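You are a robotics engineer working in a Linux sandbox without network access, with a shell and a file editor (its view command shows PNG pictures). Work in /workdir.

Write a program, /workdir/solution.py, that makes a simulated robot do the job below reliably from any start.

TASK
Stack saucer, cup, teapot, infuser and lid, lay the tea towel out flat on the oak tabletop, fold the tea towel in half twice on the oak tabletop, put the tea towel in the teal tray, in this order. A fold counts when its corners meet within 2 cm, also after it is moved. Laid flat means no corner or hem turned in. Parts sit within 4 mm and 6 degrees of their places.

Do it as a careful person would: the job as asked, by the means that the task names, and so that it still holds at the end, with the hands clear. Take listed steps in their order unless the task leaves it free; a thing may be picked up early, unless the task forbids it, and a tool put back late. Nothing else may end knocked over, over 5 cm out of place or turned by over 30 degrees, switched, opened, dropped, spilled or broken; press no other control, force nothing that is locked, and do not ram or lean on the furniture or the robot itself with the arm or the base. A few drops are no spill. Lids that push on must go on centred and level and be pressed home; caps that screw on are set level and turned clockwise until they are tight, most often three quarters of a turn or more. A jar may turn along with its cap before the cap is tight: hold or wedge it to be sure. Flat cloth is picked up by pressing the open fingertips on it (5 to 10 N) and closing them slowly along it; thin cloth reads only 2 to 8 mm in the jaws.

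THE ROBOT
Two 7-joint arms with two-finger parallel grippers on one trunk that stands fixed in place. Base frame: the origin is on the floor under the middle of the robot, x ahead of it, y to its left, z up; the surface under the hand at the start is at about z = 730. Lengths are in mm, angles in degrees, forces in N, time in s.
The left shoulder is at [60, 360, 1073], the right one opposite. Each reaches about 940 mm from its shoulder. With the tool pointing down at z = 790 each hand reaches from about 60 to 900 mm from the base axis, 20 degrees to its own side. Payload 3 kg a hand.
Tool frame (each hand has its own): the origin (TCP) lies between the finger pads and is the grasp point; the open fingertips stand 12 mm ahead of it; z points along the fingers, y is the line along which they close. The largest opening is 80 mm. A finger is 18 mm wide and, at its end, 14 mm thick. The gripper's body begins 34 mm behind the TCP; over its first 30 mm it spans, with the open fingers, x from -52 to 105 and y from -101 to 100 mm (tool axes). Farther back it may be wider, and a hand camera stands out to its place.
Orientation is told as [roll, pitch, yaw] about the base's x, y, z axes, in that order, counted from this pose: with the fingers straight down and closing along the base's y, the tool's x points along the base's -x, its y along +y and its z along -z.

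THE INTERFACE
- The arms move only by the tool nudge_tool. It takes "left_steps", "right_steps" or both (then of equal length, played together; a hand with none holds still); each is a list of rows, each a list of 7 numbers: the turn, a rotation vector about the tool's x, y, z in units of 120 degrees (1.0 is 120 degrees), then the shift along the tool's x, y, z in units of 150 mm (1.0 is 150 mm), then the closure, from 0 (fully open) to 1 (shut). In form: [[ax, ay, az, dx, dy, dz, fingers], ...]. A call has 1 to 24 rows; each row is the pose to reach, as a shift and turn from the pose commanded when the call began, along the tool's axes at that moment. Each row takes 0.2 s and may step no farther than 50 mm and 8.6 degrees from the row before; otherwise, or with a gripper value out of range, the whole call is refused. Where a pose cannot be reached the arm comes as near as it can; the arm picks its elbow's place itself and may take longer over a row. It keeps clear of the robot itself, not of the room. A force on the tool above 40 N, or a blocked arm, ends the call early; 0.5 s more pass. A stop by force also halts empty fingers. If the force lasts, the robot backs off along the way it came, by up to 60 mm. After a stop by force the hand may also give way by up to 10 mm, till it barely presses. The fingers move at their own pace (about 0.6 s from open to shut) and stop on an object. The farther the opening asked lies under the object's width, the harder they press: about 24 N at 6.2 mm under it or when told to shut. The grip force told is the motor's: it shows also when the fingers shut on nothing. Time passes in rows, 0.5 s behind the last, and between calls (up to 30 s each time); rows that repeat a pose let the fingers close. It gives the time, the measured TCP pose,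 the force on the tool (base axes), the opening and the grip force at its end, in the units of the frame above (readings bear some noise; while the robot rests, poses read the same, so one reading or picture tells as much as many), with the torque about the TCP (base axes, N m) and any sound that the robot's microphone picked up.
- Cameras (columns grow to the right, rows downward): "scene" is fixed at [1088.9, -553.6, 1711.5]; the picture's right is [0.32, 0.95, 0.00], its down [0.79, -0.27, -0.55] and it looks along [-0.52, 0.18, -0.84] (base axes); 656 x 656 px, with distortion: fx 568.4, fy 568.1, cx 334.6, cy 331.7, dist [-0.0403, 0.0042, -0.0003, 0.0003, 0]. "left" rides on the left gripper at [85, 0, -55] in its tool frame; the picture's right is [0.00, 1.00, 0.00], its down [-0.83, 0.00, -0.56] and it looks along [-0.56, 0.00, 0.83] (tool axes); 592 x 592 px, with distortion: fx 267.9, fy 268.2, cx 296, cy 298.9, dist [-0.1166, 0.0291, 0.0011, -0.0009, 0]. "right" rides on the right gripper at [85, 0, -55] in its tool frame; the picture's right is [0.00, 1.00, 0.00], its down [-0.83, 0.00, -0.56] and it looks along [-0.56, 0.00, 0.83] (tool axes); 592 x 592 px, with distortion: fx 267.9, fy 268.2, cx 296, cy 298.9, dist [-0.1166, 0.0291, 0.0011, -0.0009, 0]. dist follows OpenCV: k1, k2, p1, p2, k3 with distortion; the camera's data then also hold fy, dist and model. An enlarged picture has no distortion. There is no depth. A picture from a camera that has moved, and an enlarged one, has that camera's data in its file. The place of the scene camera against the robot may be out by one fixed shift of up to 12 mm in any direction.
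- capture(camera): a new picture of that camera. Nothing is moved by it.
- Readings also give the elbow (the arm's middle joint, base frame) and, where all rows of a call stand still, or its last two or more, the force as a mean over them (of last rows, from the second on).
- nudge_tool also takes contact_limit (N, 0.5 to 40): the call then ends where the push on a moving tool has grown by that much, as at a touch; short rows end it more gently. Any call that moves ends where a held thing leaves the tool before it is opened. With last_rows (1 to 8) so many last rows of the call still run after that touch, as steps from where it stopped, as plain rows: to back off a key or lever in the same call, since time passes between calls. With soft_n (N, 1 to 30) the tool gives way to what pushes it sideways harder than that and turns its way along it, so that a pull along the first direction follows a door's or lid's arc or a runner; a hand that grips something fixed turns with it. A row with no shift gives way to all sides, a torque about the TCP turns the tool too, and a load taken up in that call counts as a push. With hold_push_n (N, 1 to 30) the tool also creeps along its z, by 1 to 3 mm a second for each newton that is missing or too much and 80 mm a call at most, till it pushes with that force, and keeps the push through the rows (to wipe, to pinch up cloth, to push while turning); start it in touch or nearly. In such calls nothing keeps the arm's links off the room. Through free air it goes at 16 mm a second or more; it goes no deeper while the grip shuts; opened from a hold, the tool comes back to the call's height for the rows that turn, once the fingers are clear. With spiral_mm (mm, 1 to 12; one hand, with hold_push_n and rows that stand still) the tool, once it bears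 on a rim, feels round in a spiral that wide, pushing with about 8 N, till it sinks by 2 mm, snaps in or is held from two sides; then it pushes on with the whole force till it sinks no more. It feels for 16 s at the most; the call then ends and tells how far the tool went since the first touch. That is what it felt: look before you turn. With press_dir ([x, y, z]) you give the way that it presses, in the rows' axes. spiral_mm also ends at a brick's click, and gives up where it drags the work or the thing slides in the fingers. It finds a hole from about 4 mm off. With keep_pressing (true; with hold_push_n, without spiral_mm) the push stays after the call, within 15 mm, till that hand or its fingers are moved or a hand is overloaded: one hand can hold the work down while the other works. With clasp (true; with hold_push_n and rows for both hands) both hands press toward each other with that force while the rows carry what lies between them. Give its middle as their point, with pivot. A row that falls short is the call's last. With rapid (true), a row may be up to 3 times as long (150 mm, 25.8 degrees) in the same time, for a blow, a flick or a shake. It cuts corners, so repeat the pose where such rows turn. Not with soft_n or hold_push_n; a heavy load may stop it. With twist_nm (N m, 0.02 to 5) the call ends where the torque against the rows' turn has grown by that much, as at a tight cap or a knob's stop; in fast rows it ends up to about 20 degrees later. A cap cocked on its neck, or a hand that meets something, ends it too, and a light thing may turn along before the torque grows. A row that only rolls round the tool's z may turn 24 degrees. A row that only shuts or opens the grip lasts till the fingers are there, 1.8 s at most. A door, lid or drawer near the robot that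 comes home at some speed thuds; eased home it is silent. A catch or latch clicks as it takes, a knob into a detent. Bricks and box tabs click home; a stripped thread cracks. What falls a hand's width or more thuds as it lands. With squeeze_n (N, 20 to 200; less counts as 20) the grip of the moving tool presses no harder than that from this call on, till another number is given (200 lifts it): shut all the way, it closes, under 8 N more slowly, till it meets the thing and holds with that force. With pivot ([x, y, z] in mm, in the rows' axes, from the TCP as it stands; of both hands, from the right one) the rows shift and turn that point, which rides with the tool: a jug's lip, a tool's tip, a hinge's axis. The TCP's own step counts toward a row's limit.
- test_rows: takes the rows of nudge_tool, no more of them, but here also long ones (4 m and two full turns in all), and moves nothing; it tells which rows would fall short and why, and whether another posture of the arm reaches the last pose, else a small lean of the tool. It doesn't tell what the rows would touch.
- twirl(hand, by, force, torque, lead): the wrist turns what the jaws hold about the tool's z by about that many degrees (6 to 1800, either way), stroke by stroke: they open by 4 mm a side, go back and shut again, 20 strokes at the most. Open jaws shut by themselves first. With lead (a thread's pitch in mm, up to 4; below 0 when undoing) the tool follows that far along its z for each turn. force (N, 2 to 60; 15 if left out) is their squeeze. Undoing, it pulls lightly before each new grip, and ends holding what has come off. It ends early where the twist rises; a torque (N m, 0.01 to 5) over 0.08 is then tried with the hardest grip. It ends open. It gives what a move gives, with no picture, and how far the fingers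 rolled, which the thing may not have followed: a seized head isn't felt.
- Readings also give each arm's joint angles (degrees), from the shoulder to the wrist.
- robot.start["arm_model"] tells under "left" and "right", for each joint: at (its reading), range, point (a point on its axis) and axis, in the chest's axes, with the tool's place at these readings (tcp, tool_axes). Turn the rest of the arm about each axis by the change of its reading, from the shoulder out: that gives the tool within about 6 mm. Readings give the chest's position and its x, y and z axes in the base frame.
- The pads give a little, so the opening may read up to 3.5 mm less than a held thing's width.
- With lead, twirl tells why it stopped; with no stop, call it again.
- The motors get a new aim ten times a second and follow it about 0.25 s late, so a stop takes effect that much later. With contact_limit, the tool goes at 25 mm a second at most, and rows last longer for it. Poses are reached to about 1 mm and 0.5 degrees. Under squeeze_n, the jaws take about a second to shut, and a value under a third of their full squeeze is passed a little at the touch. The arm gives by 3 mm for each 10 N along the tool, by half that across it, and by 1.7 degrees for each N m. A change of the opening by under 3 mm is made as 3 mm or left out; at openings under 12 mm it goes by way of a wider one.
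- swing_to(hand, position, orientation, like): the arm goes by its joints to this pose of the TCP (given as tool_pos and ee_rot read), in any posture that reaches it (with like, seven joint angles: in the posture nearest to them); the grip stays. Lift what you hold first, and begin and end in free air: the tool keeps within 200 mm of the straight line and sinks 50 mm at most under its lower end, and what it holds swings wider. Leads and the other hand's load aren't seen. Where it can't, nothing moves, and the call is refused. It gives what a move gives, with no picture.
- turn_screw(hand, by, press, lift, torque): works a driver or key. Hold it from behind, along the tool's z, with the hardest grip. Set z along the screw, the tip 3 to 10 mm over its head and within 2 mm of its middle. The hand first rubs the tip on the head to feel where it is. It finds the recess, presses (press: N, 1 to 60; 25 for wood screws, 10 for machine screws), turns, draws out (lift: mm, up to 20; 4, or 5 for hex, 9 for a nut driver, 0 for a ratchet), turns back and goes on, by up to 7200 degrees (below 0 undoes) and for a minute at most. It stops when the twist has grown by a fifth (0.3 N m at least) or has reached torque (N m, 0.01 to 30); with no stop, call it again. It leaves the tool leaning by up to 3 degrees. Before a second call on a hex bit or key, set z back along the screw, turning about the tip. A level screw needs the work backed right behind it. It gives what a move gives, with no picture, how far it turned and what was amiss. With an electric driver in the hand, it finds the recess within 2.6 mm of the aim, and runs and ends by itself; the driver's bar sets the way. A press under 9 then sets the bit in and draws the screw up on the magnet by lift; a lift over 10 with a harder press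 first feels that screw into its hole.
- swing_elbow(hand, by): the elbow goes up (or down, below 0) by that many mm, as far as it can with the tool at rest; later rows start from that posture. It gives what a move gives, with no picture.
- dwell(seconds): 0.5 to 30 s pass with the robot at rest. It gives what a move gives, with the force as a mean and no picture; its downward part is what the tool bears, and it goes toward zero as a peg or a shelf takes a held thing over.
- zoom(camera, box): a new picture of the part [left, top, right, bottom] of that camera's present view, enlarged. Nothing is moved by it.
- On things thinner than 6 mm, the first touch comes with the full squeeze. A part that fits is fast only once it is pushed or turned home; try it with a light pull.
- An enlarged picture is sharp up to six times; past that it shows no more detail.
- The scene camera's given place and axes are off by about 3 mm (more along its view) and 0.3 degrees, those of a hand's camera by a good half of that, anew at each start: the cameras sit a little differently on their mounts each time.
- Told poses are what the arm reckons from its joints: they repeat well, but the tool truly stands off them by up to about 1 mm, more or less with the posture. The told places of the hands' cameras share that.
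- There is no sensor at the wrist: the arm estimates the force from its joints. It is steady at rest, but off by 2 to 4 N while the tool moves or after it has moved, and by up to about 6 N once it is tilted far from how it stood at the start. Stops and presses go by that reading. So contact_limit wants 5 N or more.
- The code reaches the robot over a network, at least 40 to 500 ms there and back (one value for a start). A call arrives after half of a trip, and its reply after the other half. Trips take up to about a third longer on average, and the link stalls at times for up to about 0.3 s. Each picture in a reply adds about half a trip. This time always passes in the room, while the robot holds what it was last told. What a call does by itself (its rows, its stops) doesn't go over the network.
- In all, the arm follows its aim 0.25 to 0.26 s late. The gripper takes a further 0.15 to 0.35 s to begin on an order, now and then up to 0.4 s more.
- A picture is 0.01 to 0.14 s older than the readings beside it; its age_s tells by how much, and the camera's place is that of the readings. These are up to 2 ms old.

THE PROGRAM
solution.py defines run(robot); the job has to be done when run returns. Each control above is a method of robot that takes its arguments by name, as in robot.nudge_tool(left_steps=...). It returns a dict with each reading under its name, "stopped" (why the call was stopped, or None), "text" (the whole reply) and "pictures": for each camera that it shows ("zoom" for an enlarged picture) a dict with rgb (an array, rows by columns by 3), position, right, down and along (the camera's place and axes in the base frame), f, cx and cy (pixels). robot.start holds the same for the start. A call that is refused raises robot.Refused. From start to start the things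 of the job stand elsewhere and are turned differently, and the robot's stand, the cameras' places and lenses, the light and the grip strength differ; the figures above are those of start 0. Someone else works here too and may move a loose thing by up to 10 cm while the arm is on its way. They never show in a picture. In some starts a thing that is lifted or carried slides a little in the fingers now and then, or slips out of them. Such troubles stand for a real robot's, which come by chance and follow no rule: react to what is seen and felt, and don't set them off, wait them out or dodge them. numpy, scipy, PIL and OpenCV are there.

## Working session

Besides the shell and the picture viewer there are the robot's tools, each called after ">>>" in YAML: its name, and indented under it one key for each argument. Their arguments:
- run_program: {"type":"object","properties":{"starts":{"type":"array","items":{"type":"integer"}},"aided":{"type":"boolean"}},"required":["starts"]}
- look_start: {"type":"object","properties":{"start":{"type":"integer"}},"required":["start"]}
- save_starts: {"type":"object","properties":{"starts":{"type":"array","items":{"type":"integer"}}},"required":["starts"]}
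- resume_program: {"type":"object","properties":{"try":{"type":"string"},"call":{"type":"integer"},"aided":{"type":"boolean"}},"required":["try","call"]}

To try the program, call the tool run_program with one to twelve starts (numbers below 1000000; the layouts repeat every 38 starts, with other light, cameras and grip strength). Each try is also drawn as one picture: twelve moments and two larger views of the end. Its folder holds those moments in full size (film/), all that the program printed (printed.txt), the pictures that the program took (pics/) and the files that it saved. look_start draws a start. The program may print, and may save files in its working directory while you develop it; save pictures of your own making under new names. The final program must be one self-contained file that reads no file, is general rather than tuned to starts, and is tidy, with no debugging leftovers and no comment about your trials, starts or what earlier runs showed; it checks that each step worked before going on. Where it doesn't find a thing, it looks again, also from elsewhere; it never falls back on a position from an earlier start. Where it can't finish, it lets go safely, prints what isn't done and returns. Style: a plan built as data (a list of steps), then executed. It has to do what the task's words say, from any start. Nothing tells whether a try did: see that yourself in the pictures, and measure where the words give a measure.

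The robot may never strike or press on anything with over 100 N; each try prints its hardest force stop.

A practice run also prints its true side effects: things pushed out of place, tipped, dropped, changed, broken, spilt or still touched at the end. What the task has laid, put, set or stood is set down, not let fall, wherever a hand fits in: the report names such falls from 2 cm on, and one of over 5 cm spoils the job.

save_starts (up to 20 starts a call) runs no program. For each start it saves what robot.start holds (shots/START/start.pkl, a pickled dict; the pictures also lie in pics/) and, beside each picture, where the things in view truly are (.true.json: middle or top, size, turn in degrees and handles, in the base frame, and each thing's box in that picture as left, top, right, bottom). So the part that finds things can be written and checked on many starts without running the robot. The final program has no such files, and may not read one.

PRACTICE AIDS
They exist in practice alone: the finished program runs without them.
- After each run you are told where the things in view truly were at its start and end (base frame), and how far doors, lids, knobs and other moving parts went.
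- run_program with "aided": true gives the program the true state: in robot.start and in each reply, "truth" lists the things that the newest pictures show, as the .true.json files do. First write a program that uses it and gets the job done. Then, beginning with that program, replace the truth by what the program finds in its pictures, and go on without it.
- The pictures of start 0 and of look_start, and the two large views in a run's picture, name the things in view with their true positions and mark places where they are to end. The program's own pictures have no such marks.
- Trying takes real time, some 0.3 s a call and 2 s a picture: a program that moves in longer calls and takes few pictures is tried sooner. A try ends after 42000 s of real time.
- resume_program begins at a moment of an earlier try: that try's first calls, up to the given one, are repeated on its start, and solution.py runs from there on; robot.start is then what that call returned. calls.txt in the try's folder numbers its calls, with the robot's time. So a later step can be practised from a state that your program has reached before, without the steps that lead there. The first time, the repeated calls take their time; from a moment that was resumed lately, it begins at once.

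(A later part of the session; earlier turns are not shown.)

```bash
cd /workdir; cat runs/008_start4/log.txt | cut -c1-230; for s in 19 12 26; do echo; grep -E ">|length|span|STOP|NOT|yawL|\[5\] .*w[0-6]\.|\[2\] .*w[0-6]\." runs/008_start$s/log.txt | cut -c1-200; done
```

```text
   >  [[-92, 19, 5], [-120, -49, 1], [-30, -65, 32], [66, 111, 1]] 0.21 800.0 sides [74, 96, 202, 182]
#1 nudge_tool L[9] [379.6, 379.6, 1079.3] [-0.3, -0.1, 0.0] F[0.7, -1.5, 0.5] w80.1/0 t=2.4 real=4 
#2 nudge_tool R[11] [668.8, -300.2, 747.1] [0.1, 0.0, -36.8] F[-0.2, -1.7, -1.2] w30.1/0 t=5.4 real=8 
#3 nudge_tool R[5] [669.5, -299.9, 744.7] [-0.1, -0.3, -36.9] F[-0.23, -0.07, 6.74] w3.5/7 t=11.8 real=53 
#4 nudge_tool R[2] [669.0, -300.2, 744.9] [-0.1, -0.2, -36.9] F[1.7, 0.0, 2.5] w3.5/6 t=12.8 real=9 
#5 nudge_tool R[2] [667.9, -300.5, 823.9] [0.2, 0.1, -36.9] F[-0.6, -1.5, -2.7] w3.5/7 t=14.0 real=10 
#6 nudge_tool R[6] [570.9, -308.5, 1046.1] [0.2, 0.0, -37.0] F[0.3, -1.2, -1.6] w3.5/6 t=15.9 real=14 
#7 nudge_tool R[9] [342.7, -323.3, 1216.9] [0.0, 0.0, -0.7] F[-0.2, -0.3, -1.3] w3.5/7 t=18.3 real=18 
#8 capture scene real=4 
   > hang [[-160, 112, 130], [-335, 86, 52], [-248, 102, 291], [-252, 77, 460]] 0.13 1216.0 sides [193, 254, 170, 344]
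length 438.0 lowest 1
#9 nudge_tool R[12] [541.9, -488.9, 973.3] [0.4, 0.3, -0.7] F[-2.4, -1.8, -0.7] w3.5/6 t=21.6 real=23 
#10 nudge_tool L[18] [385.8, -324.7, 891.2] [0.2, -0.2, -64.5] F[-0.4, 0.5, -0.3] w80.1/0 t=26.5 real=34 
#11 capture left real=4 
   > tail [[-58, -17, 4], [-304, 69, -11], [-100, -19, 70], [-55, -87, 217]] 0.26 973.0 sides [261, 236, 168, 224]
#12 nudge_tool L[11] [318.0, -337.7, 746.4] [0.1, 0.2, -123.7] F[0.3, -1.0, 0.9] w29.7/0 t=30.3 real=26 
#13 nudge_tool L[5] [319.5, -339.1, 744.3] [0.4, 0.1, -123.7] F[0.25, -0.75, 5.42] w0.0/29 t=32.4 real=16 
#14 nudge_tool R[14] [380.1, -502.5, 1076.3] [0.4, -0.2, 0.4] F[0.3, 0.0, -3.5] w79.9/0 t=36.2 real=27 
#15 nudge_tool L[2] [319.0, -337.5, 819.7] [-0.4, 0.1, -123.7] F[0.2, -0.2, 0.4] w0.0/28 t=37.3 real=6 
#16 nudge_tool L[5] [326.8, -358.7, 954.3] [2.1, -1.8, -123.7] F[-2.2, 0.0, -0.3] w0.0/28 t=38.7 real=6  left hand out of reach, approached as far as the arm can: row 4 (row 4: the arm would meet the other arm; short by 47.0 mm an
#17 nudge_tool L[9] [326.8, -358.8, 954.0] [2.1, -1.8, -123.7] F[-2.2, -0.1, -0.4] w0.0/29 t=39.5 real=3  left hand out of reach, approached as far as the arm can: row 1 (row 1: the arm would meet the other arm; short by 32.0 mm a
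#18 capture scene real=2 
   > hang [[-65, -9, 2], [-290, 73, -30], [-18, -81, 1], [1, -108, 3]] 0.39 772.0 sides [241, 314, 33, 118]
length 254.0 lowest 1
#19 nudge_tool L[14] [326.8, -358.8, 954.0] [2.1, -1.8, -123.7] F[-2.3, 0.0, -0.4] w0.0/28 t=40.6 real=2  left hand out of reach, approached as far as the arm can: row 1 (row 1: the arm would meet the other arm; short by 28.0 mm a
#20 nudge_tool R[6] [379.0, -492.2, 1058.5] [0.5, 0.1, -0.4] F[-0.3, -1.6, 1.4] w79.9/0 t=42.9 real=6 STOP stopped in row 2 (right hand): the force on the tool passed its limit at 40 N (the readings are from after the stop) (hand 
#21 capture right real=2 
   > tail2 [[-65, -9, 2], [-290, 73, -30], [-18, -81, 1], [1, -108, 3]] 0.39 772.0 sides [241, 314, 33, 118]
NOT IN REACH right [ 323.43779    -339.78612273  700.        ] 214.89469132497692
#22 nudge_tool R[8] [376.1, -483.5, 1046.6] [2.9, 0.5, -0.8] F[4.4, -10.1, 12.4] w55.0/0 t=44.4 real=3  right hand out of reach, approached as far as the arm can: row 1 (row 1: the arm would meet the other arm; short by 25.0 mm an
#23 nudge_tool R[5] [375.8, -483.2, 1049.8] [2.4, 0.6, -0.7] F[4.29, -10.35, 8.21] w0.0/29 t=47.0 real=5  stops so far: 1, the hardest at 40 N
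#24 nudge_tool L[21] [343.9, -338.6, 934.1] [-0.9, 1.8, -132.0] F[4.3, 0.1, -0.6] w0.0/28 R[21] [387.0, -483.1, 1031.3] [4.8, 0.6, -0.5] F[0.1, -0.1, -0.8] w0.0/29 t=48.1 real=3 STOP stopped in row 3 (left hand): the force on the 
#25 nudge_tool R[21] [423.1, -646.2, 1034.1] [1.8, 1.7, -118.2] F[-1.3, -0.7, -1.3] w0.0/29 t=55.4 real=15  stops so far: 2, the hardest at 48 N
#26 nudge_tool R[11] [440.9, -730.7, 1035.5] [0.8, 0.5, -179.7] F[-1.4, -1.6, 0.9] w0.0/29 t=61.6 real=13  stops so far: 2, the hardest at 48 N
span 415.4375404317718
#27 capture scene real=2 
#28 capture left real=2 
   > stretched [[-65, -9, 2], [-290, 73, -30], [-18, -81, 1], [1, -108, 3]] 0.39 772.0 sides [241, 314, 33, 118]
#29 nudge_tool L[13] [594.4, -274.7, 836.4] [11.4, 6.5, -173.3] F[2.2, -0.4, 1.4] w0.0/28 R[13] [602.7, -673.0, 845.8] [0.9, 0.5, -179.7] F[-0.4, -1.5, -1.5] w0.0/29 t=66.2 real=9  stops so far: 2, the hardest at 48 N
#30 capture scene real=2 
   > crown [[-65, -9, 2], [-290, 73, -30], [-18, -81, 1], [1, -108, 3]] 0.39 772.0 sides [241, 314, 33, 118]
#31 nudge_tool R[7] [641.3, -595.8, 798.2] [0.9, 0.5, -179.7] F[-0.5, -1.7, -1.8] w0.0/29 t=67.8 real=3  right hand out of reach, approached as far as the arm can: row 3 (row 3: the arm would meet the other arm; short by 29.0 mm a
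#32 nudge_tool R[21] [641.2, -596.1, 798.4] [0.9, 0.5, -179.7] F[-0.3, -1.6, -1.7] w53.5/0 t=69.2 real=3  right hand out of reach, approached as far as the arm can: row 1 (row 1: joint 7 at its end (1 is at the shoulder); short by
#33 capture right real=2 
   > released [[-65, -9, 2], [-290, 73, -30], [-18, -81, 1], [1, -108, 3]] 0.39 772.0 sides [241, 314, 33, 118]
A 1 C 1 yawL -173.81908208869524

   >  [[-54, 23, 1], [-73, -60, 1], [-23, -52, 45], [68, 117, 1]] 0.23 788.0 sides [86, 67, 196, 153]
#3 nudge_tool R[5] [550.7, -100.7, 747.7] [-0.4, 0.2, 125.7] F[-0.64, 1.07, 6.97] w2.4/9 t=11.9 real=58 
#4 nudge_tool R[2] [549.8, -101.6, 748.9] [-0.1, 0.1, 125.5] F[-0.2, 0.2, 3.0] w2.4/8 t=12.9 real=10 
#5 nudge_tool R[2] [549.0, -101.6, 829.0] [0.3, -0.4, 125.4] F[1.5, -1.1, -0.6] w2.4/8 t=14.1 real=10 
#6 nudge_tool R[5] [489.5, -62.0, 1048.1] [0.3, -0.3, 125.5] F[1.0, -1.2, -0.5] w2.4/8 t=15.6 real=10 
   > hang [[-286, 145, 246], [-300, 61, 454], [-271, 124, 156], [-216, 76, 62]] 0.12 1214.0 sides [224, 305, 119, 208]
length 428.0 lowest 3
   > tail [[-101, -7, 4], [-103, -106, 200], [-156, -10, 2], [-191, 58, 1]] 0.29 960.0 sides [219, 226, 77, 111]
#13 nudge_tool L[5] [429.2, -2.2, 744.3] [0.0, 0.1, -140.3] F[-1.86, 1.0, 6.54] w2.8/7 t=34.1 real=38 
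#14 nudge_tool L[2] [428.9, -1.7, 744.7] [-0.1, 0.0, -140.3] F[-1.3, 0.8, 1.1] w2.4/6 t=35.1 real=8 
#16 nudge_tool L[2] [428.7, -1.1, 824.2] [-0.1, 0.0, -140.3] F[-1.5, -0.5, -0.8] w2.4/6 t=41.0 real=7 
#17 nudge_tool L[5] [407.9, -31.9, 1047.7] [-0.1, 0.0, -140.3] F[0.0, 0.0, -0.2] w2.4/6 t=42.5 real=10 
   > hang [[-148, -125, 150], [-256, 10, 49], [-205, -114, 273], [-257, -45, 458]] 0.15 1215.0 sides [200, 261, 204, 336]
length 441.0 lowest 1
   > tail2 [[-92, -25, 1], [-225, 27, 1], [-26, 22, 54], [-74, 111, 239]] 0.26 995.0 sides [143, 206, 210, 274]
#24 nudge_tool R[5] [398.5, -16.1, 744.0] [0.2, -0.2, 114.5] F[-0.76, 0.28, 6.52] w2.8/8 t=59.6 real=39 
#25 nudge_tool R[2] [397.9, -16.9, 744.5] [0.5, -0.1, 114.5] F[-1.0, -0.9, 0.4] w2.4/8 t=60.6 real=6 
span 458.50069792749497
   > stretched [[-121, -166, 110], [-170, -330, 285], [-272, -18, 138], [-167, 126, 268]] 0.5 1028.0 sides [244, 359, 221, 336]
   > crown [[-91, -147, 1], [-11, -314, 94], [-159, -5, 1], [-7, 128, 78]] 0.47 837.0 sides [207, 355, 216, 297]
   > released [[-78, -147, 1], [17, -184, 29], [-169, 4, 1], [-7, 129, 77]] 0.47 834.0 sides [105, 266, 217, 294]
A 3 C 1 yawL -190.24682474179212

   >  [[-155, 41, 1], [-202, -12, 1], [-118, -62, 29], [6, 85, 22]] 0.24 790.0 sides [71, 101, 193, 169]
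#3 nudge_tool R[5] [556.0, -24.0, 753.1] [-0.7, 0.3, 147.6] F[-0.46, -0.09, 7.86] w3.0/34 t=8.3 real=19 
#4 nudge_tool R[2] [554.0, -26.1, 826.3] [0.7, -0.3, 147.6] F[0.2, 0.1, 0.1] w2.9/34 t=9.3 real=7 
#5 nudge_tool R[5] [520.0, -22.8, 1044.6] [0.7, -0.4, 147.3] F[-1.1, -0.1, 0.1] w2.9/34 t=10.8 real=11 
   > hang [[-289, 105, 242], [-259, 99, 463], [-286, 72, 155], [-202, 120, 78]] 0.14 1208.0 sides [223, 310, 123, 186]
length 412.0 lowest 3
   > tail [[-152, -12, 13], [-68, -67, 194], [-171, -56, 1], [-161, 120, 3]] 0.23 937.0 sides [206, 218, 177, 133]
#12 nudge_tool L[5] [493.2, 78.9, 744.6] [0.1, -0.2, -110.9] F[-1.02, 0.44, 6.0] w1.4/34 t=25.1 real=14 
#15 nudge_tool L[2] [493.2, 79.1, 822.6] [-0.2, 0.3, -110.8] F[-0.7, 0.4, -0.7] w1.3/34 t=34.1 real=10 
#16 nudge_tool L[5] [507.2, 23.9, 1046.1] [-0.2, 0.3, -110.8] F[0.1, 0.2, -1.4] w1.3/34 t=36.5 real=13 
   > hang [[-363, -35, 112], [-241, -151, 15], [-228, -28, 208], [-257, -56, 475]] 0.16 1205.0 sides [194, 228, 269, 378]
length 475.0 lowest 1
   > tail2 [[-201, 44, 2], [-213, -100, 1], [-7, 137, 29], [-72, 97, 290]] 0.25 1020.0 sides [145, 316, 271, 320]
#22 nudge_tool R[8] [595.5, -97.6, 745.3] [-0.2, 1.0, 8.9] F[-1.3, -0.1, 2.1] w29.6/0 t=47.6 real=16 STOP stopped in row 8 (right hand): the force on the tool passed its limit at 72 N (the readings ar
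#23 nudge_tool R[5] [596.0, -97.9, 745.0] [-0.4, 0.7, 8.8] F[-0.37, 0.56, 6.85] w2.2/5 t=54.0 real=40  stops so far: 1, the hardest at 72 N
#24 nudge_tool R[2] [595.1, -98.1, 745.5] [-0.5, 0.8, 8.8] F[0.1, -0.2, 2.0] w2.1/6 t=55.0 real=11  stops so far: 1, the hardest at 72 N
span 457.00579865030153
   > stretched [[-218, -218, 130], [-174, -352, 235], [-138, -57, 94], [-172, 130, 285]] 0.26 1027.0 sides [176, 328, 270, 384]
   > crown [[-160, -201, 36], [2, -344, 48], [-118, -26, 4], [-11, 130, 96]] 0.42 831.0 sides [216, 342, 210, 368]
   > released [[-163, -181, 5], [38, -231, 12], [-129, -7, 3], [-11, 131, 96]] 0.49 826.0 sides [207, 280, 204, 359]
A 3 C 1 yawL -161.0348676029174

   >  [[-172, -7, 2], [-205, -69, 3], [-102, -65, 24], [-23, 89, 1]] 0.23 807.0 sides [70, 105, 174, 177]
#3 nudge_tool R[5] [480.5, 28.1, 745.2] [-0.1, 0.3, 146.3] F[0.75, 0.47, 6.7] w2.6/6 t=13.1 real=41 
#4 nudge_tool R[2] [480.1, 27.6, 745.4] [0.0, 0.3, 146.2] F[1.8, 2.1, 2.4] w2.3/6 t=14.2 real=8 
#5 nudge_tool R[2] [479.9, 26.5, 824.1] [0.1, -0.2, 146.2] F[0.8, 0.8, -1.0] w2.3/5 t=15.4 real=7 
#6 nudge_tool R[5] [410.8, 27.5, 1046.2] [0.0, -0.2, 146.2] F[1.9, 0.2, -2.3] w2.3/6 t=17.2 real=13 
   > hang [[-350, 104, 142], [-268, 9, 78], [-278, 53, 304], [-264, 56, 420]] 0.13 1215.0 sides [140, 230, 116, 294]
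length 412.0 lowest 1
   > tail [[-188, 72, 6], [-250, -3, 1], [-117, -94, 37], [-71, -103, 150]] 0.27 945.0 sides [98, 165, 122, 255]
#13 nudge_tool L[5] [273.9, -59.3, 745.8] [0.0, 0.2, -115.2] F[0.18, -0.05, 6.52] w1.7/42 t=32.3 real=16 
#15 nudge_tool L[2] [273.8, -58.3, 824.3] [-0.1, -0.2, -115.1] F[0.5, -1.6, 2.6] w1.7/42 t=38.3 real=9 
#16 nudge_tool L[5] [269.3, -71.5, 1048.8] [-0.2, -0.2, -115.1] F[-0.7, -2.6, 0.3] w1.7/42 t=40.0 real=11 
   > hang [[-216, -12, 394], [-282, -127, 362], [-293, -110, 110], [-210, -55, 146]] 0.14 1218.0 sides [136, 252, 105, 251]
length 380.0 lowest 2
   > tail2 [[-28, 148, 120], [-131, 52, 69], [-295, -89, -2], [-182, -34, 2]] 0.28 938.0 sides [149, 228, 125, 266]
#23 nudge_tool R[5] [227.1, -129.5, 744.3] [-0.2, -0.2, 129.8] F[1.19, 2.24, 6.38] w0.0/30 t=56.4 real=13 
span 461.70077972643713
   > stretched [[-115, 135, 204], [-257, 109, 169], [-264, -4, 9], [-163, 23, 2]] 0.21 1027.0 sides [148, 196, 105, 235]
   > crown [[32, 139, 8], [-169, 137, 52], [-259, -12, 1], [-163, 23, 1]] 0.26 838.0 sides [205, 181, 102, 226]
   > released [[32, 138, 8], [-169, 137, 53], [-259, -12, 1], [-163, 23, 1]] 0.25 838.0 sides [205, 181, 102, 225]
A 1 C 2 yawL -164.98397326544938
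```

```bash
cd /workdir; ls; ls dev runs; wc -l dev/*.py
```

```text
dev
pics
runs
shots
solution.py
start0
view
dev:
core.py
dbg.py
e1.py
e2.py
e3.py
ex.py
lib0.py
mont.py
p1.py
p2.py
p3.py
summ.py
summ2.py
tv.py

runs:
003_start3
004_start3
005_start0
005_start25
005_start6
006_start0
006_start114
006_start152
006_start190
006_start228
006_start266
006_start304
006_start342
006_start38
006_start380
006_start418
006_start76
007_start0
007_start19
007_start38
007_start47
007_start57
007_start9
008_start12
008_start19
008_start26
008_start4
  245 dev/core.py
   43 dev/dbg.py
   12 dev/e1.py
   48 dev/e2.py
   42 dev/e3.py
   27 dev/ex.py
   60 dev/lib0.py
   10 dev/mont.py
   30 dev/p1.py
   23 dev/p2.py
   25 dev/p3.py
   22 dev/summ.py
   17 dev/summ2.py
   18 dev/tv.py
  622 total
```

```bash
cd /workdir; cat dev/core.py
```

```text
import time

import cv2
import numpy as np
from scipy import ndimage, optimize
from scipy.spatial.transform import Rotation

HANDS = ("left", "right")
TABLE_Z = 730.0
UP = np.array([0.0, 0.0, 1.0])
TOOL_DOWN = np.diag([-1.0, 1.0, -1.0])
SHOULDER = {"left": np.array([60.0, 360.0, 1073.0]), "right": np.array([60.0, -360.0, 1073.0])}
CAMERA_AT = np.array([85.0, 0.0, -55.0])
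CAMERA_ALONG = np.array([-0.5606, 0.0, 0.8281])
TIP = 12.0
OPEN = 80.0


# ---------------------------------------------------------------- geometry

def unit(v):
    v = np.asarray(v, float)
    return v / max(np.linalg.norm(v), 1e-9)


def norm(v):
    return float(np.linalg.norm(v))


def wrap(angle, period=360.0):
    return (angle + period / 2) % period - period / 2


def heading(v):
    return float(np.degrees(np.arctan2(v[1], v[0])))


def bearing(angle):
    return np.array([np.cos(np.radians(angle)), np.sin(np.radians(angle)), 0.0])


def at_height(p, z):
    return np.array([p[0], p[1], z], float)


def turn(axis, angle):
    return Rotation.from_rotvec(unit(axis) * np.radians(angle)).as_matrix()


def angle_between(a, b):
    return float(np.degrees(Rotation.from_matrix(a.T @ b).magnitude()))


def tool_axes(yaw, lean=0.0, toward=None):
    """Fingers down at this yaw, then leant so that they point toward the given heading."""
    toward = yaw if toward is None else toward
    return turn(bearing(toward - 90), lean) @ turn(UP, yaw) @ TOOL_DOWN


def yaw_of(axes):
    """The yaw that tool_axes was given for these axes."""
    z = axes[:, 2]
    lean = np.degrees(np.arccos(np.clip(-z[2], -1, 1)))
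    return heading((turn(bearing(heading(z) - 90), -lean) @ axes)[:, 1]) - 90.0


def other(hand):
    return "left" if hand == "right" else "right"


def azimuth(hand, p):
    return heading(np.asarray(p)[:2] - SHOULDER[hand][:2])


def wrist_roll(hand, p, yaw):
    """How far the last joint stands from the middle of its range at this yaw (it ends at 164)."""
    return wrap(yaw - azimuth(hand, p) - (45.0 if hand == "right" else -45.0))


def wrist_distance(hand, p, axes):
    """Distance from the shoulder to the wrist centre when the tool stands at this pose."""
    z = axes[:, 2]
    outward = bearing(azimuth(hand, p))
    side = unit(np.cross(np.cross(UP, outward), z) * -1.0)
    return norm(p - 207.0 * z - 88.0 * side - SHOULDER[hand])


def within_reach(hand, p, axes, margin=0.0):
    return 228.0 + margin <= wrist_distance(hand, np.asarray(p, float), axes) <= 712.0 - margin


def leant_for_reach(hand, p, yaw, most=75.0):
    """The most upright tool at this yaw that reaches p, leant along the arm as needed."""
    toward = azimuth(hand, p)
    leans = sorted(np.arange(-30.0, most + 1, 2.5), key=abs)
    poses = [tool_axes(yaw, lean, toward) for lean in leans]
    for axes in poses:
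        if within_reach(hand, p, axes, 10.0):
            return axes
    return min(poses, key=lambda axes: abs(wrist_distance(hand, np.asarray(p, float), axes) - 470.0))


# ---------------------------------------------------------------- cameras

class View:
    """A picture with its camera model."""

    def __init__(self, picture):
        self.rgb = np.asarray(picture["rgb"])
        self.origin = np.asarray(picture["position"], float)
        self.axes = np.array([picture["right"], picture["down"], picture["along"]], float)
        self.focal = np.array([picture["f"], picture.get("fy") or picture["f"]], float)
        self.centre = np.array([picture["cx"], picture["cy"]], float)
        dist = picture.get("dist")
        self.dist = np.zeros(5) if dist is None else np.asarray(dist, float)

    def distort(self, xy):
        k1, k2, p1, p2, k3 = self.dist
        x, y = xy[..., 0], xy[..., 1]
        r2 = np.minimum(x * x + y * y, 6.0)
        k = 1 + r2 * (k1 + r2 * (k2 + r2 * k3))
        return np.stack([x * k + 2 * p1 * x * y + p2 * (r2 + 2 * x * x),
                         y * k + p1 * (r2 + 2 * y * y) + 2 * p2 * x * y], -1)

    def project(self, points):
        local = (np.asarray(points, float) - self.origin) @ self.axes.T
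        xy = local[..., :2] / np.maximum(local[..., 2:], 1e-3)
        return self.distort(xy) * self.focal + self.centre

    def rays(self, pixels):
        seen = (np.asarray(pixels, float) - self.centre) / self.focal
        xy = seen.copy()
        for _ in range(12):
            xy += seen - self.distort(xy)
        return np.concatenate([xy, np.ones_like(xy[..., :1])], -1) @ self.axes

    def on_level(self, pixels, z):
        rays = self.rays(pixels)
        return self.origin + rays * ((z - self.origin[2]) / rays[..., 2:])


# ---------------------------------------------------------------- motion

class Rig:
    """The robot, driven by absolute poses in the base frame."""

    def __init__(self, robot):
        self.robot = robot
        self.reading = robot.start
        self.aim = {hand: self.pose(hand) for hand in HANDS}
        self.gap = {hand: self.width(hand) if self.width(hand) > 10 else 0.0 for hand in HANDS}

    def call(self, control, **arguments):
        reply = getattr(self.robot, control)(**arguments)
        if "left_tool_pos" in reply:
            self.reading = reply
        return reply

    def pose(self, hand):
        rotation = Rotation.from_euler("xyz", self.reading[hand + "_ee_rot"], degrees=True)
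        return np.array(self.reading[hand + "_tool_pos"], float), rotation.as_matrix() @ TOOL_DOWN

    def width(self, hand):
        return float(self.reading[hand + "_width"])

    def force(self, hand):
        return np.array(self.reading.get(hand + "_mean force", self.reading[hand + "_wrist_force"]), float)

    def capture(self, camera):
        return View(self.call("capture", camera=camera)["pictures"][camera])

    def zoom(self, camera, box):
        return View(self.call("zoom", camera=camera, box=[int(round(v)) for v in box])["pictures"]["zoom"])

    def samples(self, legs, step, swing):
        """Cuts legs ({hand: (position, axes, gap)}, None = as before) into rows that the arms may take."""
        hands = [hand for hand in HANDS if any(hand in leg for leg in legs)]
        now = {hand: (*self.aim[hand], self.gap[hand]) for hand in hands}
        rows = []
        for leg in legs:
            goal = {}
            for hand in hands:
                wanted = tuple(leg.get(hand, ())) + (None,) * 3
                goal[hand] = tuple(old if new is None else new for old, new in zip(now[hand], wanted))
            count = leg.get("rows", 1)
            for hand in hands:
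                count = max(count, norm(goal[hand][0] - now[hand][0]) / leg.get("step", step),
                            angle_between(now[hand][1], goal[hand][1]) / swing)
            count = int(np.ceil(count - 1e-6))
            for share in np.arange(1, count + 1) / count:
                row = {}
                for hand in hands:
                    (p, axes, gap), (q, goal_axes, goal_gap) = now[hand], goal[hand]
                    spin = Rotation.from_matrix(axes.T @ goal_axes).as_rotvec()
                    row[hand] = (p + (q - p) * share, axes @ Rotation.from_rotvec(spin * share).as_matrix(),
                                 gap + (goal_gap - gap) * share)
                rows.append(row)
            now = goal
        return rows

    def steps(self, hand, rows):
        origin, base = self.aim[hand]
        return [[float(v) for v in (*np.degrees(Rotation.from_matrix(base.T @ axes).as_rotvec()) / 120.0,
                                    *base.T @ (p - origin) / 150.0, np.clip(round(1 - gap / OPEN, 6), 0, 1))]
                for p, axes, gap in (row[hand] for row in rows)]

    def play(self, legs, step=48.0, swing=8.4, **options):
        """Runs the legs. Tells whether the hands got to their end."""
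        rows = self.samples(legs, step, swing)
        while rows:
            part, rows = rows[:21], rows[21:]
            reply = self.call("nudge_tool", **{hand + "_steps": self.steps(hand, part) for hand in part[0]}, **options)
            arrived = not reply["stopped"]
            for hand, (p, axes, gap) in part[-1].items():
                true_p, true_axes = self.pose(hand)
                near = norm(true_p - p) < 15.0 and angle_between(true_axes, axes) < 4.0
                exact = near and not reply["stopped"] and "hold_push_n" not in options
                self.aim[hand] = (p, axes) if exact else (true_p, true_axes)
                self.gap[hand] = gap
                arrived = arrived and near
            if not arrived:
                return False
        return True

    def route(self, hand, p, axes=None, yaw=None, gap=None, parts=3, start=None):
        """Poses on the straight way to p that turn the wrist the way round that its joint allows."""
        origin, base = start or self.aim[hand]
        yaw = yaw_of(axes) if yaw is None else yaw
        first, last = wrist_roll(hand, origin, yaw_of(base)), wrist_roll(hand, p, yaw)
        final = leant_for_reach(hand, p, yaw) if axes is None else axes
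        poses = []
        for share in np.arange(1, parts) / parts:
            q = origin + (p - origin) * share
            z = unit(base[:, 2] * (1 - share) + final[:, 2] * share)
            spin = first + (last - first) * share - wrist_roll(hand, q, 0.0)
            between = tool_axes(spin, np.degrees(np.arccos(np.clip(-z[2], -1, 1))), heading(z))
            poses.append((q, between if within_reach(hand, q, between) else leant_for_reach(hand, q, spin), gap))
        return poses + [(p, final, gap)]

    def together(self, left, right, **options):
        """Plays two equally long lists of poses side by side."""
        return self.play([{"left": a, "right": b} for a, b in zip(left, right)], **options)

    def move(self, hand, *poses, **options):
        return self.play([{hand: pose} for pose in poses], **options)
```

```bash
cd /workdir; cat dev/dbg.py dev/ex.py dev/e3.py dev/mont.py
```

```text
# ---- development only
import os, pickle, re, sys
START = int(re.search(r'start(\d+)', os.getcwd()).group(1)) if re.search(r'start(\d+)', os.getcwd()) else -1
LOG = open('log.txt', 'a', buffering=1) if START >= 0 else sys.stdout
TRUTH = {}
NCALL = [0]
def log(*a): print(*a, file=LOG)
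def r1(v): return np.round(np.asarray(v, float), 1).tolist()
STD = ('time_s', 'left_', 'right_', 'chest', 'left joints', 'right joints')
_call = Rig.call
def _logged(self, control, **kw):
    t = time.time()
    if not TRUTH:
        for th in self.robot.start.get('truth') or []: TRUTH[th['name']] = th
    rep = _call(self, control, **kw); NCALL[0] += 1
    for th in rep.get('truth') or []: TRUTH[th['name']] = th
    s = '#%d %s' % (NCALL[0], control)
    if control in ('nudge_tool', 'swing_to', 'dwell'):
        for h in HANDS:
            if h+'_steps' in kw or kw.get('hand') == h:
                s += ' %s[%d] %s %s F%s w%.1f/%.0f' % (h[0].upper(), len(kw.get(h+'_steps', [])), rep[h+'_tool_pos'], rep[h+'_ee_rot'], rep.get(h+'_mean force', rep[h+'_wrist_force']), rep[h+'_width'], rep[h+'_finger_force'])
        s += ' t=%s' % rep['time_s']
    else: s += ' %s' % kw.get('camera', '')
    if control in ('capture', 'zoom'):
        pic = list(rep['pictures'].values())[0]
        os.makedirs('shots', exist_ok=True)
        cv2.imwrite('shots/%03d.png' % NCALL[0], np.asarray(pic['rgb'])[..., ::-1])
        pickle.dump(dict(pic={k: v for k, v in pic.items() if k != 'rgb'}, truth=dict(TRUTH), camera=kw['camera'], control=control,
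                         reading={k: v for k, v in self.reading.items() if k not in ('pictures', 'text', 'truth', 'arm_model')}), open('shots/%03d.pkl' % NCALL[0], 'wb'))
    extra = [l for l in rep.get('text', '').split('\n') if l and not l.startswith(STD)] if control not in ('capture', 'zoom') else []
    log(s, 'real=%.0f' % (time.time()-t), ('STOP ' + str(rep['stopped'])) if rep.get('stopped') else '', *[e for e in extra if e != rep.get('stopped')])
    return rep
Rig.call = _logged
def truth(rig, name):
    if not TRUTH:
        for th in rig.robot.start.get('truth') or []: TRUTH[th['name']] = th
    return TRUTH[name]
def corners(rig, say=True):
    t = truth(rig, 'tea towel'); C = np.array(t['own_corners'])
    if say: log('   towel', C.astype(int).tolist(), t['lies_open'], t['top_z'], 'sides', [int(norm(C[i]-C[(i+1) % 4])) for i in range(4)])
    return C
class Table:
    def __init__(s, centre, ang): s.c = at_height(centre, TABLE_Z); s.ang = ang; s.u = bearing(ang); s.v = bearing(ang+90)
    def at(s, u, v, h=0.0): return s.c+s.u*u+s.v*v+UP*h
    def uv(s, p): return np.array([(p-s.c)@s.u, (p-s.c)@s.v, p[2]-TABLE_Z])
def tc(rig, T, label=''):
    C = corners(rig, False); t = truth(rig, 'tea towel')
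    log('   >', label, [T.uv(c).astype(int).tolist() for c in C], t['lies_open'], t['top_z'], 'sides', [int(norm(C[i]-C[(i+1) % 4])) for i in range(4)]); return C
def L(hand, p, yaw, gap=None): return (p, leant_for_reach(hand, p, yaw), gap)
def press(rig, hands):
    rig.play([dict({h: () for h in hands}, rows=3), {h: (None, None, 0) for h in hands}, {h: () for h in hands}], hold_push_n=7)
    weak = [h for h in hands if rig.reading[h+'_finger_force'] < 18]
    if weak:
        press.n = 199 if getattr(press, 'n', 0) != 199 else 198
        rig.play([{h: (rig.aim[h][0]+UP*3, None, 0) for h in weak}, {h: () for h in weak}], squeeze_n=press.n)
def pinch(rig, hand, g, yaw, o=30):
    R = tool_axes(yaw)
    if not within_reach(hand, at_height(g, 743), R): log('NOT IN REACH', hand, g, wrist_distance(hand, at_height(g, 743), R))
    rig.move(hand, *rig.route(hand, at_height(g, 830), R, gap=o), (at_height(g, 747), R, o))
    press(rig, [hand])
def pinch_corner(rig, hand, c, d, s=14, o=30, prefer=None):
    g = c+d*s
    yaw = min([heading(d)-90, heading(d)+90], key=lambda y: abs(wrist_roll(hand, g, y)))
    pinch(rig, hand, g, yaw, o); return yaw
def view_from(rig, hand, target, h=330, lean=-10, yaw=None):
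    az = azimuth(hand, target); R = tool_axes(az if yaw is None else yaw, lean)
    p = target-R@CAMERA_ALONG*h-R@CAMERA_AT
    rig.move(hand, *rig.route(hand, p, R, gap=80)); return rig.capture(hand)
def lay_tail(rig, T, hand, tip, e, yaw, n):
    """hang, then lay the last n mm so that the tip ends at tip"""
    start = tip-e*70
    rig.move(hand, L(hand, rig.aim[hand][0]+UP*80, yaw_of(rig.aim[hand][1])))
    rig.move(hand, L(hand, at_height(rig.aim[hand][0]*0.7+start*0.3, 1050), yaw_of(rig.aim[hand][1])), )
    rig.move(hand, *rig.route(hand, start+UP*490, yaw=yaw), step=40)
    rig.capture('scene'); C = tc(rig, T, 'hang'); k = int(np.argmin(C[:, 2])); length = rig.aim[hand][0][2]-C[k, 2]
    log('length', length, 'lowest', k)
    rig.move(hand, L(hand, start+UP*(length+15), yaw), L(hand, start+e*(n+20)+UP*(length-n+20), yaw), L(hand, start+e*(n+70)+UP*(length-n), yaw), step=35)
    return k
def run(robot):
    rig = Rig(robot); t = truth(rig, 'oak tabletop'); T = Table(t['top'], t['yaw']+90)
    C = tc(rig, T); m = np.array(truth(rig, 'tea towel')['centre'])
    rig.move('left', (np.array([380., 380, 1080]), tool_axes(0)))
    k0 = 1 if T.ang > 20 or START % 2 else 3
    d = unit(at_height(m-C[k0], 0))
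    yaw = pinch_corner(rig, 'right', C[k0], d)
    e = bearing(T.ang-40)
    kA = lay_tail(rig, T, 'right', T.at(-215, 35), e, azimuth('right', T.at(-215, 35)), 190)
    view_from(rig, 'left', T.at(-200, 20), 260, 0)
    C = tc(rig, T, 'tail'); d = unit(at_height(rig.aim['right'][0]-C[kA], 0))
    yawL = pinch_corner(rig, 'left', C[kA], d)
    p = rig.aim['right'][0]; y = yaw_of(rig.aim['right'][1])
    rig.move('right', L('right', at_height(p+e*30, 800), y), (None, None, 50), L('right', at_height(p+e*30, 950), y), *rig.route('right', np.array([380., -500, 1080]), tool_axes(0), gap=80)[2:])
    e2 = bearing(T.ang+40)
    kC = lay_tail(rig, T, 'left', T.at(-200, -10), e2, yawL, 170)
    view_from(rig, 'right', T.at(-185, 5), 260, 0)
    C = tc(rig, T, 'tail2'); d = unit(at_height(rig.aim['left'][0]-C[kC], 0))
    yawR = pinch_corner(rig, 'right', C[kC], d)
    yL = yawL+wrap(T.ang-90-(heading(e)))
    yR = yawR+wrap(T.ang+90-heading(d))
    rig.together([L('left', T.at(-130, 130, 300), yL), L('left', T.at(-170, 130, 300), yL)], [L('right', T.at(-190, -110, 130), yawR), L('right', T.at(-170, -220, 300), yR)])
    rig.play([{'right': L('right', T.at(-170, -330, 300), yR), 'step': 8}], contact_limit=6)
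    span = norm(rig.pose('left')[0]-rig.pose('right')[0]); log('span', span)
    rig.capture('scene'); rig.capture('left'); tc(rig, T, 'stretched')
    vr = 130-span+15
    P = [(-190, 250), (-60, 130), (-10, 110)]
    rig.together([L('left', T.at(u, 130, h), yL) for u, h in P], [L('right', T.at(u, vr, h), yR) for u, h in P], step=35)
    rig.capture('scene'); tc(rig, T, 'crown')
    rig.move('right', L('right', T.at(40, -170, 50), yR), (None, None, 50), L('right', T.at(40, -200, 180), yR))
    view_from(rig, 'right', T.at(-140, 0), 280, 0)
    tc(rig, T, 'released'); log('A', kA, 'C', kC, 'yawL', yL)
import sys
from PIL import Image, ImageDraw
out, cols, size = sys.argv[1], int(sys.argv[2]), int(sys.argv[3]); fs = sys.argv[4:]
rows = (len(fs)+cols-1)//cols
im = Image.new('RGB', (cols*size, rows*size))
for i, f in enumerate(fs):
    p = Image.open(f).convert('RGB'); k = size/max(p.size); p = p.resize((int(p.size[0]*k), int(p.size[1]*k)), Image.LANCZOS)
    ImageDraw.Draw(p).text((3, 3), f.split('/')[-1], fill='red')
    im.paste(p, ((i % cols)*size, (i//cols)*size))
im.save(out)
```

```bash
cd /workdir; ls runs/008_start19 runs/008_start19/shots; cat runs/008_start19/log.txt | cut -c1-260; python dev/mont.py view/a.png 4 400 runs/008_start19/shots/*.png
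```

```text
runs/008_start19:
calls.txt
film
film.png
log.txt
pics
printed.txt
shots
solution.py

runs/008_start19/shots:
008.pkl
008.png
011.pkl
011.png
019.pkl
019.png
022.pkl
022.png
028.pkl
028.png
029.pkl
029.png
031.pkl
031.png
034.pkl
034.png
   >  [[-54, 23, 1], [-73, -60, 1], [-23, -52, 45], [68, 117, 1]] 0.23 788.0 sides [86, 67, 196, 153]
#1 nudge_tool L[5] [379.6, 379.7, 1079.7] [-0.2, -0.2, 0.0] F[-0.5, 0.4, 0.6] w80.0/0 t=1.6 real=3 
#2 nudge_tool R[17] [549.7, -101.2, 748.7] [-0.1, 0.1, 125.7] F[-1.5, 0.4, 3.9] w29.6/0 t=5.6 real=9 
#3 nudge_tool R[5] [550.7, -100.7, 747.7] [-0.4, 0.2, 125.7] F[-0.64, 1.07, 6.97] w2.4/9 t=11.9 real=58 
#4 nudge_tool R[2] [549.8, -101.6, 748.9] [-0.1, 0.1, 125.5] F[-0.2, 0.2, 3.0] w2.4/8 t=12.9 real=10 
#5 nudge_tool R[2] [549.0, -101.6, 829.0] [0.3, -0.4, 125.4] F[1.5, -1.1, -0.6] w2.4/8 t=14.1 real=10 
#6 nudge_tool R[5] [489.5, -62.0, 1048.1] [0.3, -0.3, 125.5] F[1.0, -1.2, -0.5] w2.4/8 t=15.6 real=10 
#7 nudge_tool R[12] [345.7, 30.3, 1219.6] [0.2, 0.2, 45.4] F[-0.1, -1.1, -0.6] w2.4/8 t=18.6 real=20 
#8 capture scene real=3 
   > hang [[-286, 145, 246], [-300, 61, 454], [-271, 124, 156], [-216, 76, 62]] 0.12 1214.0 sides [224, 305, 119, 208]
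length 428.0 lowest 3
#9 nudge_tool R[12] [542.0, -137.9, 966.2] [0.3, 0.2, 45.7] F[-0.4, -0.8, -1.2] w2.4/8 t=21.7 real=19 
#10 nudge_tool L[9] [369.8, 15.5, 890.4] [0.3, 0.0, -48.2] F[-0.5, -0.4, 0.4] w80.0/0 t=24.2 real=13 
#11 capture left real=4 
   > tail [[-101, -7, 4], [-103, -106, 200], [-156, -10, 2], [-191, 58, 1]] 0.29 960.0 sides [219, 226, 77, 111]
#12 nudge_tool L[14] [429.4, -2.3, 748.1] [0.0, 0.1, -140.5] F[-1.4, -0.8, 0.5] w30.4/0 t=27.8 real=21 
#13 nudge_tool L[5] [429.2, -2.2, 744.3] [0.0, 0.1, -140.3] F[-1.86, 1.0, 6.54] w2.8/7 t=34.1 real=38 
#14 nudge_tool L[2] [428.9, -1.7, 744.7] [-0.1, 0.0, -140.3] F[-1.3, 0.8, 1.1] w2.4/6 t=35.1 real=8 
#15 nudge_tool R[18] [378.9, -499.7, 1080.1] [0.1, 0.5, -0.2] F[0.7, -0.5, -2.2] w79.6/0 t=40.0 real=29 
#16 nudge_tool L[2] [428.7, -1.1, 824.2] [-0.1, 0.0, -140.3] F[-1.5, -0.5, -0.8] w2.4/6 t=41.0 real=7 
#17 nudge_tool L[5] [407.9, -31.9, 1047.7] [-0.1, 0.0, -140.3] F[0.0, 0.0, -0.2] w2.4/6 t=42.5 real=10 
#18 nudge_tool L[6] [357.3, -103.9, 1217.8] [-0.1, 0.1, -140.3] F[0.6, -0.3, -0.3] w2.4/6 t=44.3 real=11 
#19 capture scene real=2 
   > hang [[-148, -125, 150], [-256, 10, 49], [-205, -114, 273], [-257, -45, 458]] 0.15 1215.0 sides [200, 261, 204, 336]
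length 441.0 lowest 1
#20 nudge_tool L[11] [541.1, 50.3, 998.4] [-0.1, -0.1, -140.4] F[-0.8, -0.6, 0.3] w2.4/6 t=47.2 real=17 
#21 nudge_tool R[12] [379.3, -84.2, 889.6] [0.1, 0.4, 40.5] F[0.0, -0.2, -0.7] w79.6/0 t=50.4 real=20 
#22 capture right real=3 
   > tail2 [[-92, -25, 1], [-225, 27, 1], [-26, 22, 54], [-74, 111, 239]] 0.26 995.0 sides [143, 206, 210, 274]
#23 nudge_tool R[11] [397.6, -16.1, 746.3] [0.5, -0.2, 114.4] F[-0.5, -0.4, 1.2] w30.0/0 t=53.2 real=19 
#24 nudge_tool R[5] [398.5, -16.1, 744.0] [0.2, -0.2, 114.5] F[-0.76, 0.28, 6.52] w2.8/8 t=59.6 real=39 
#25 nudge_tool R[2] [397.9, -16.9, 744.5] [0.5, -0.1, 114.5] F[-1.0, -0.9, 0.4] w2.4/8 t=60.6 real=6 
#26 nudge_tool L[14] [441.0, 81.5, 1027.2] [0.0, -0.3, 170.0] F[-0.3, -0.5, -0.4] w2.4/7 R[14] [440.6, -269.3, 1028.2] [0.0, 0.0, 179.9] F[-0.9, 0.2, -0.6] w2.4/8 t=64.0 real=26 
#27 nudge_tool R[14] [440.8, -378.5, 1028.2] [0.2, -0.2, 179.8] F[-0.3, 3.9, 0.8] w3.6/11 t=69.0 real=33 
span 458.50069792749497
#28 capture scene real=3 
#29 capture left real=3 
   > stretched [[-121, -166, 110], [-170, -330, 285], [-272, -18, 138], [-167, 126, 268]] 0.5 1028.0 sides [244, 359, 221, 336]
#30 nudge_tool L[10] [600.7, 80.3, 837.5] [0.2, 0.0, 169.8] F[-2.0, -2.8, 0.9] w2.8/7 R[10] [599.7, -363.9, 837.0] [0.3, -0.4, 179.8] F[-0.3, 2.0, -0.4] w2.8/8 t=71.8 real=17 
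#31 capture scene real=2 
   > crown [[-91, -147, 1], [-11, -314, 94], [-159, -5, 1], [-7, 128, 78]] 0.47 837.0 sides [207, 355, 216, 297]
#32 nudge_tool R[8] [649.7, -250.8, 906.8] [0.3, -0.1, 179.7] F[-1.3, 0.1, -0.3] w49.6/0 t=75.1 real=23 
#33 nudge_tool R[18] [413.2, -93.5, 904.3] [0.2, 0.1, 36.7] F[0.0, 0.3, -0.3] w79.6/0 t=79.3 real=25 
#34 capture right real=3 
   > released [[-78, -147, 1], [17, -184, 29], [-169, 4, 1], [-7, 129, 77]] 0.47 834.0 sides [105, 266, 217, 294]
A 3 C 1 yawL -190.24682474179212
```

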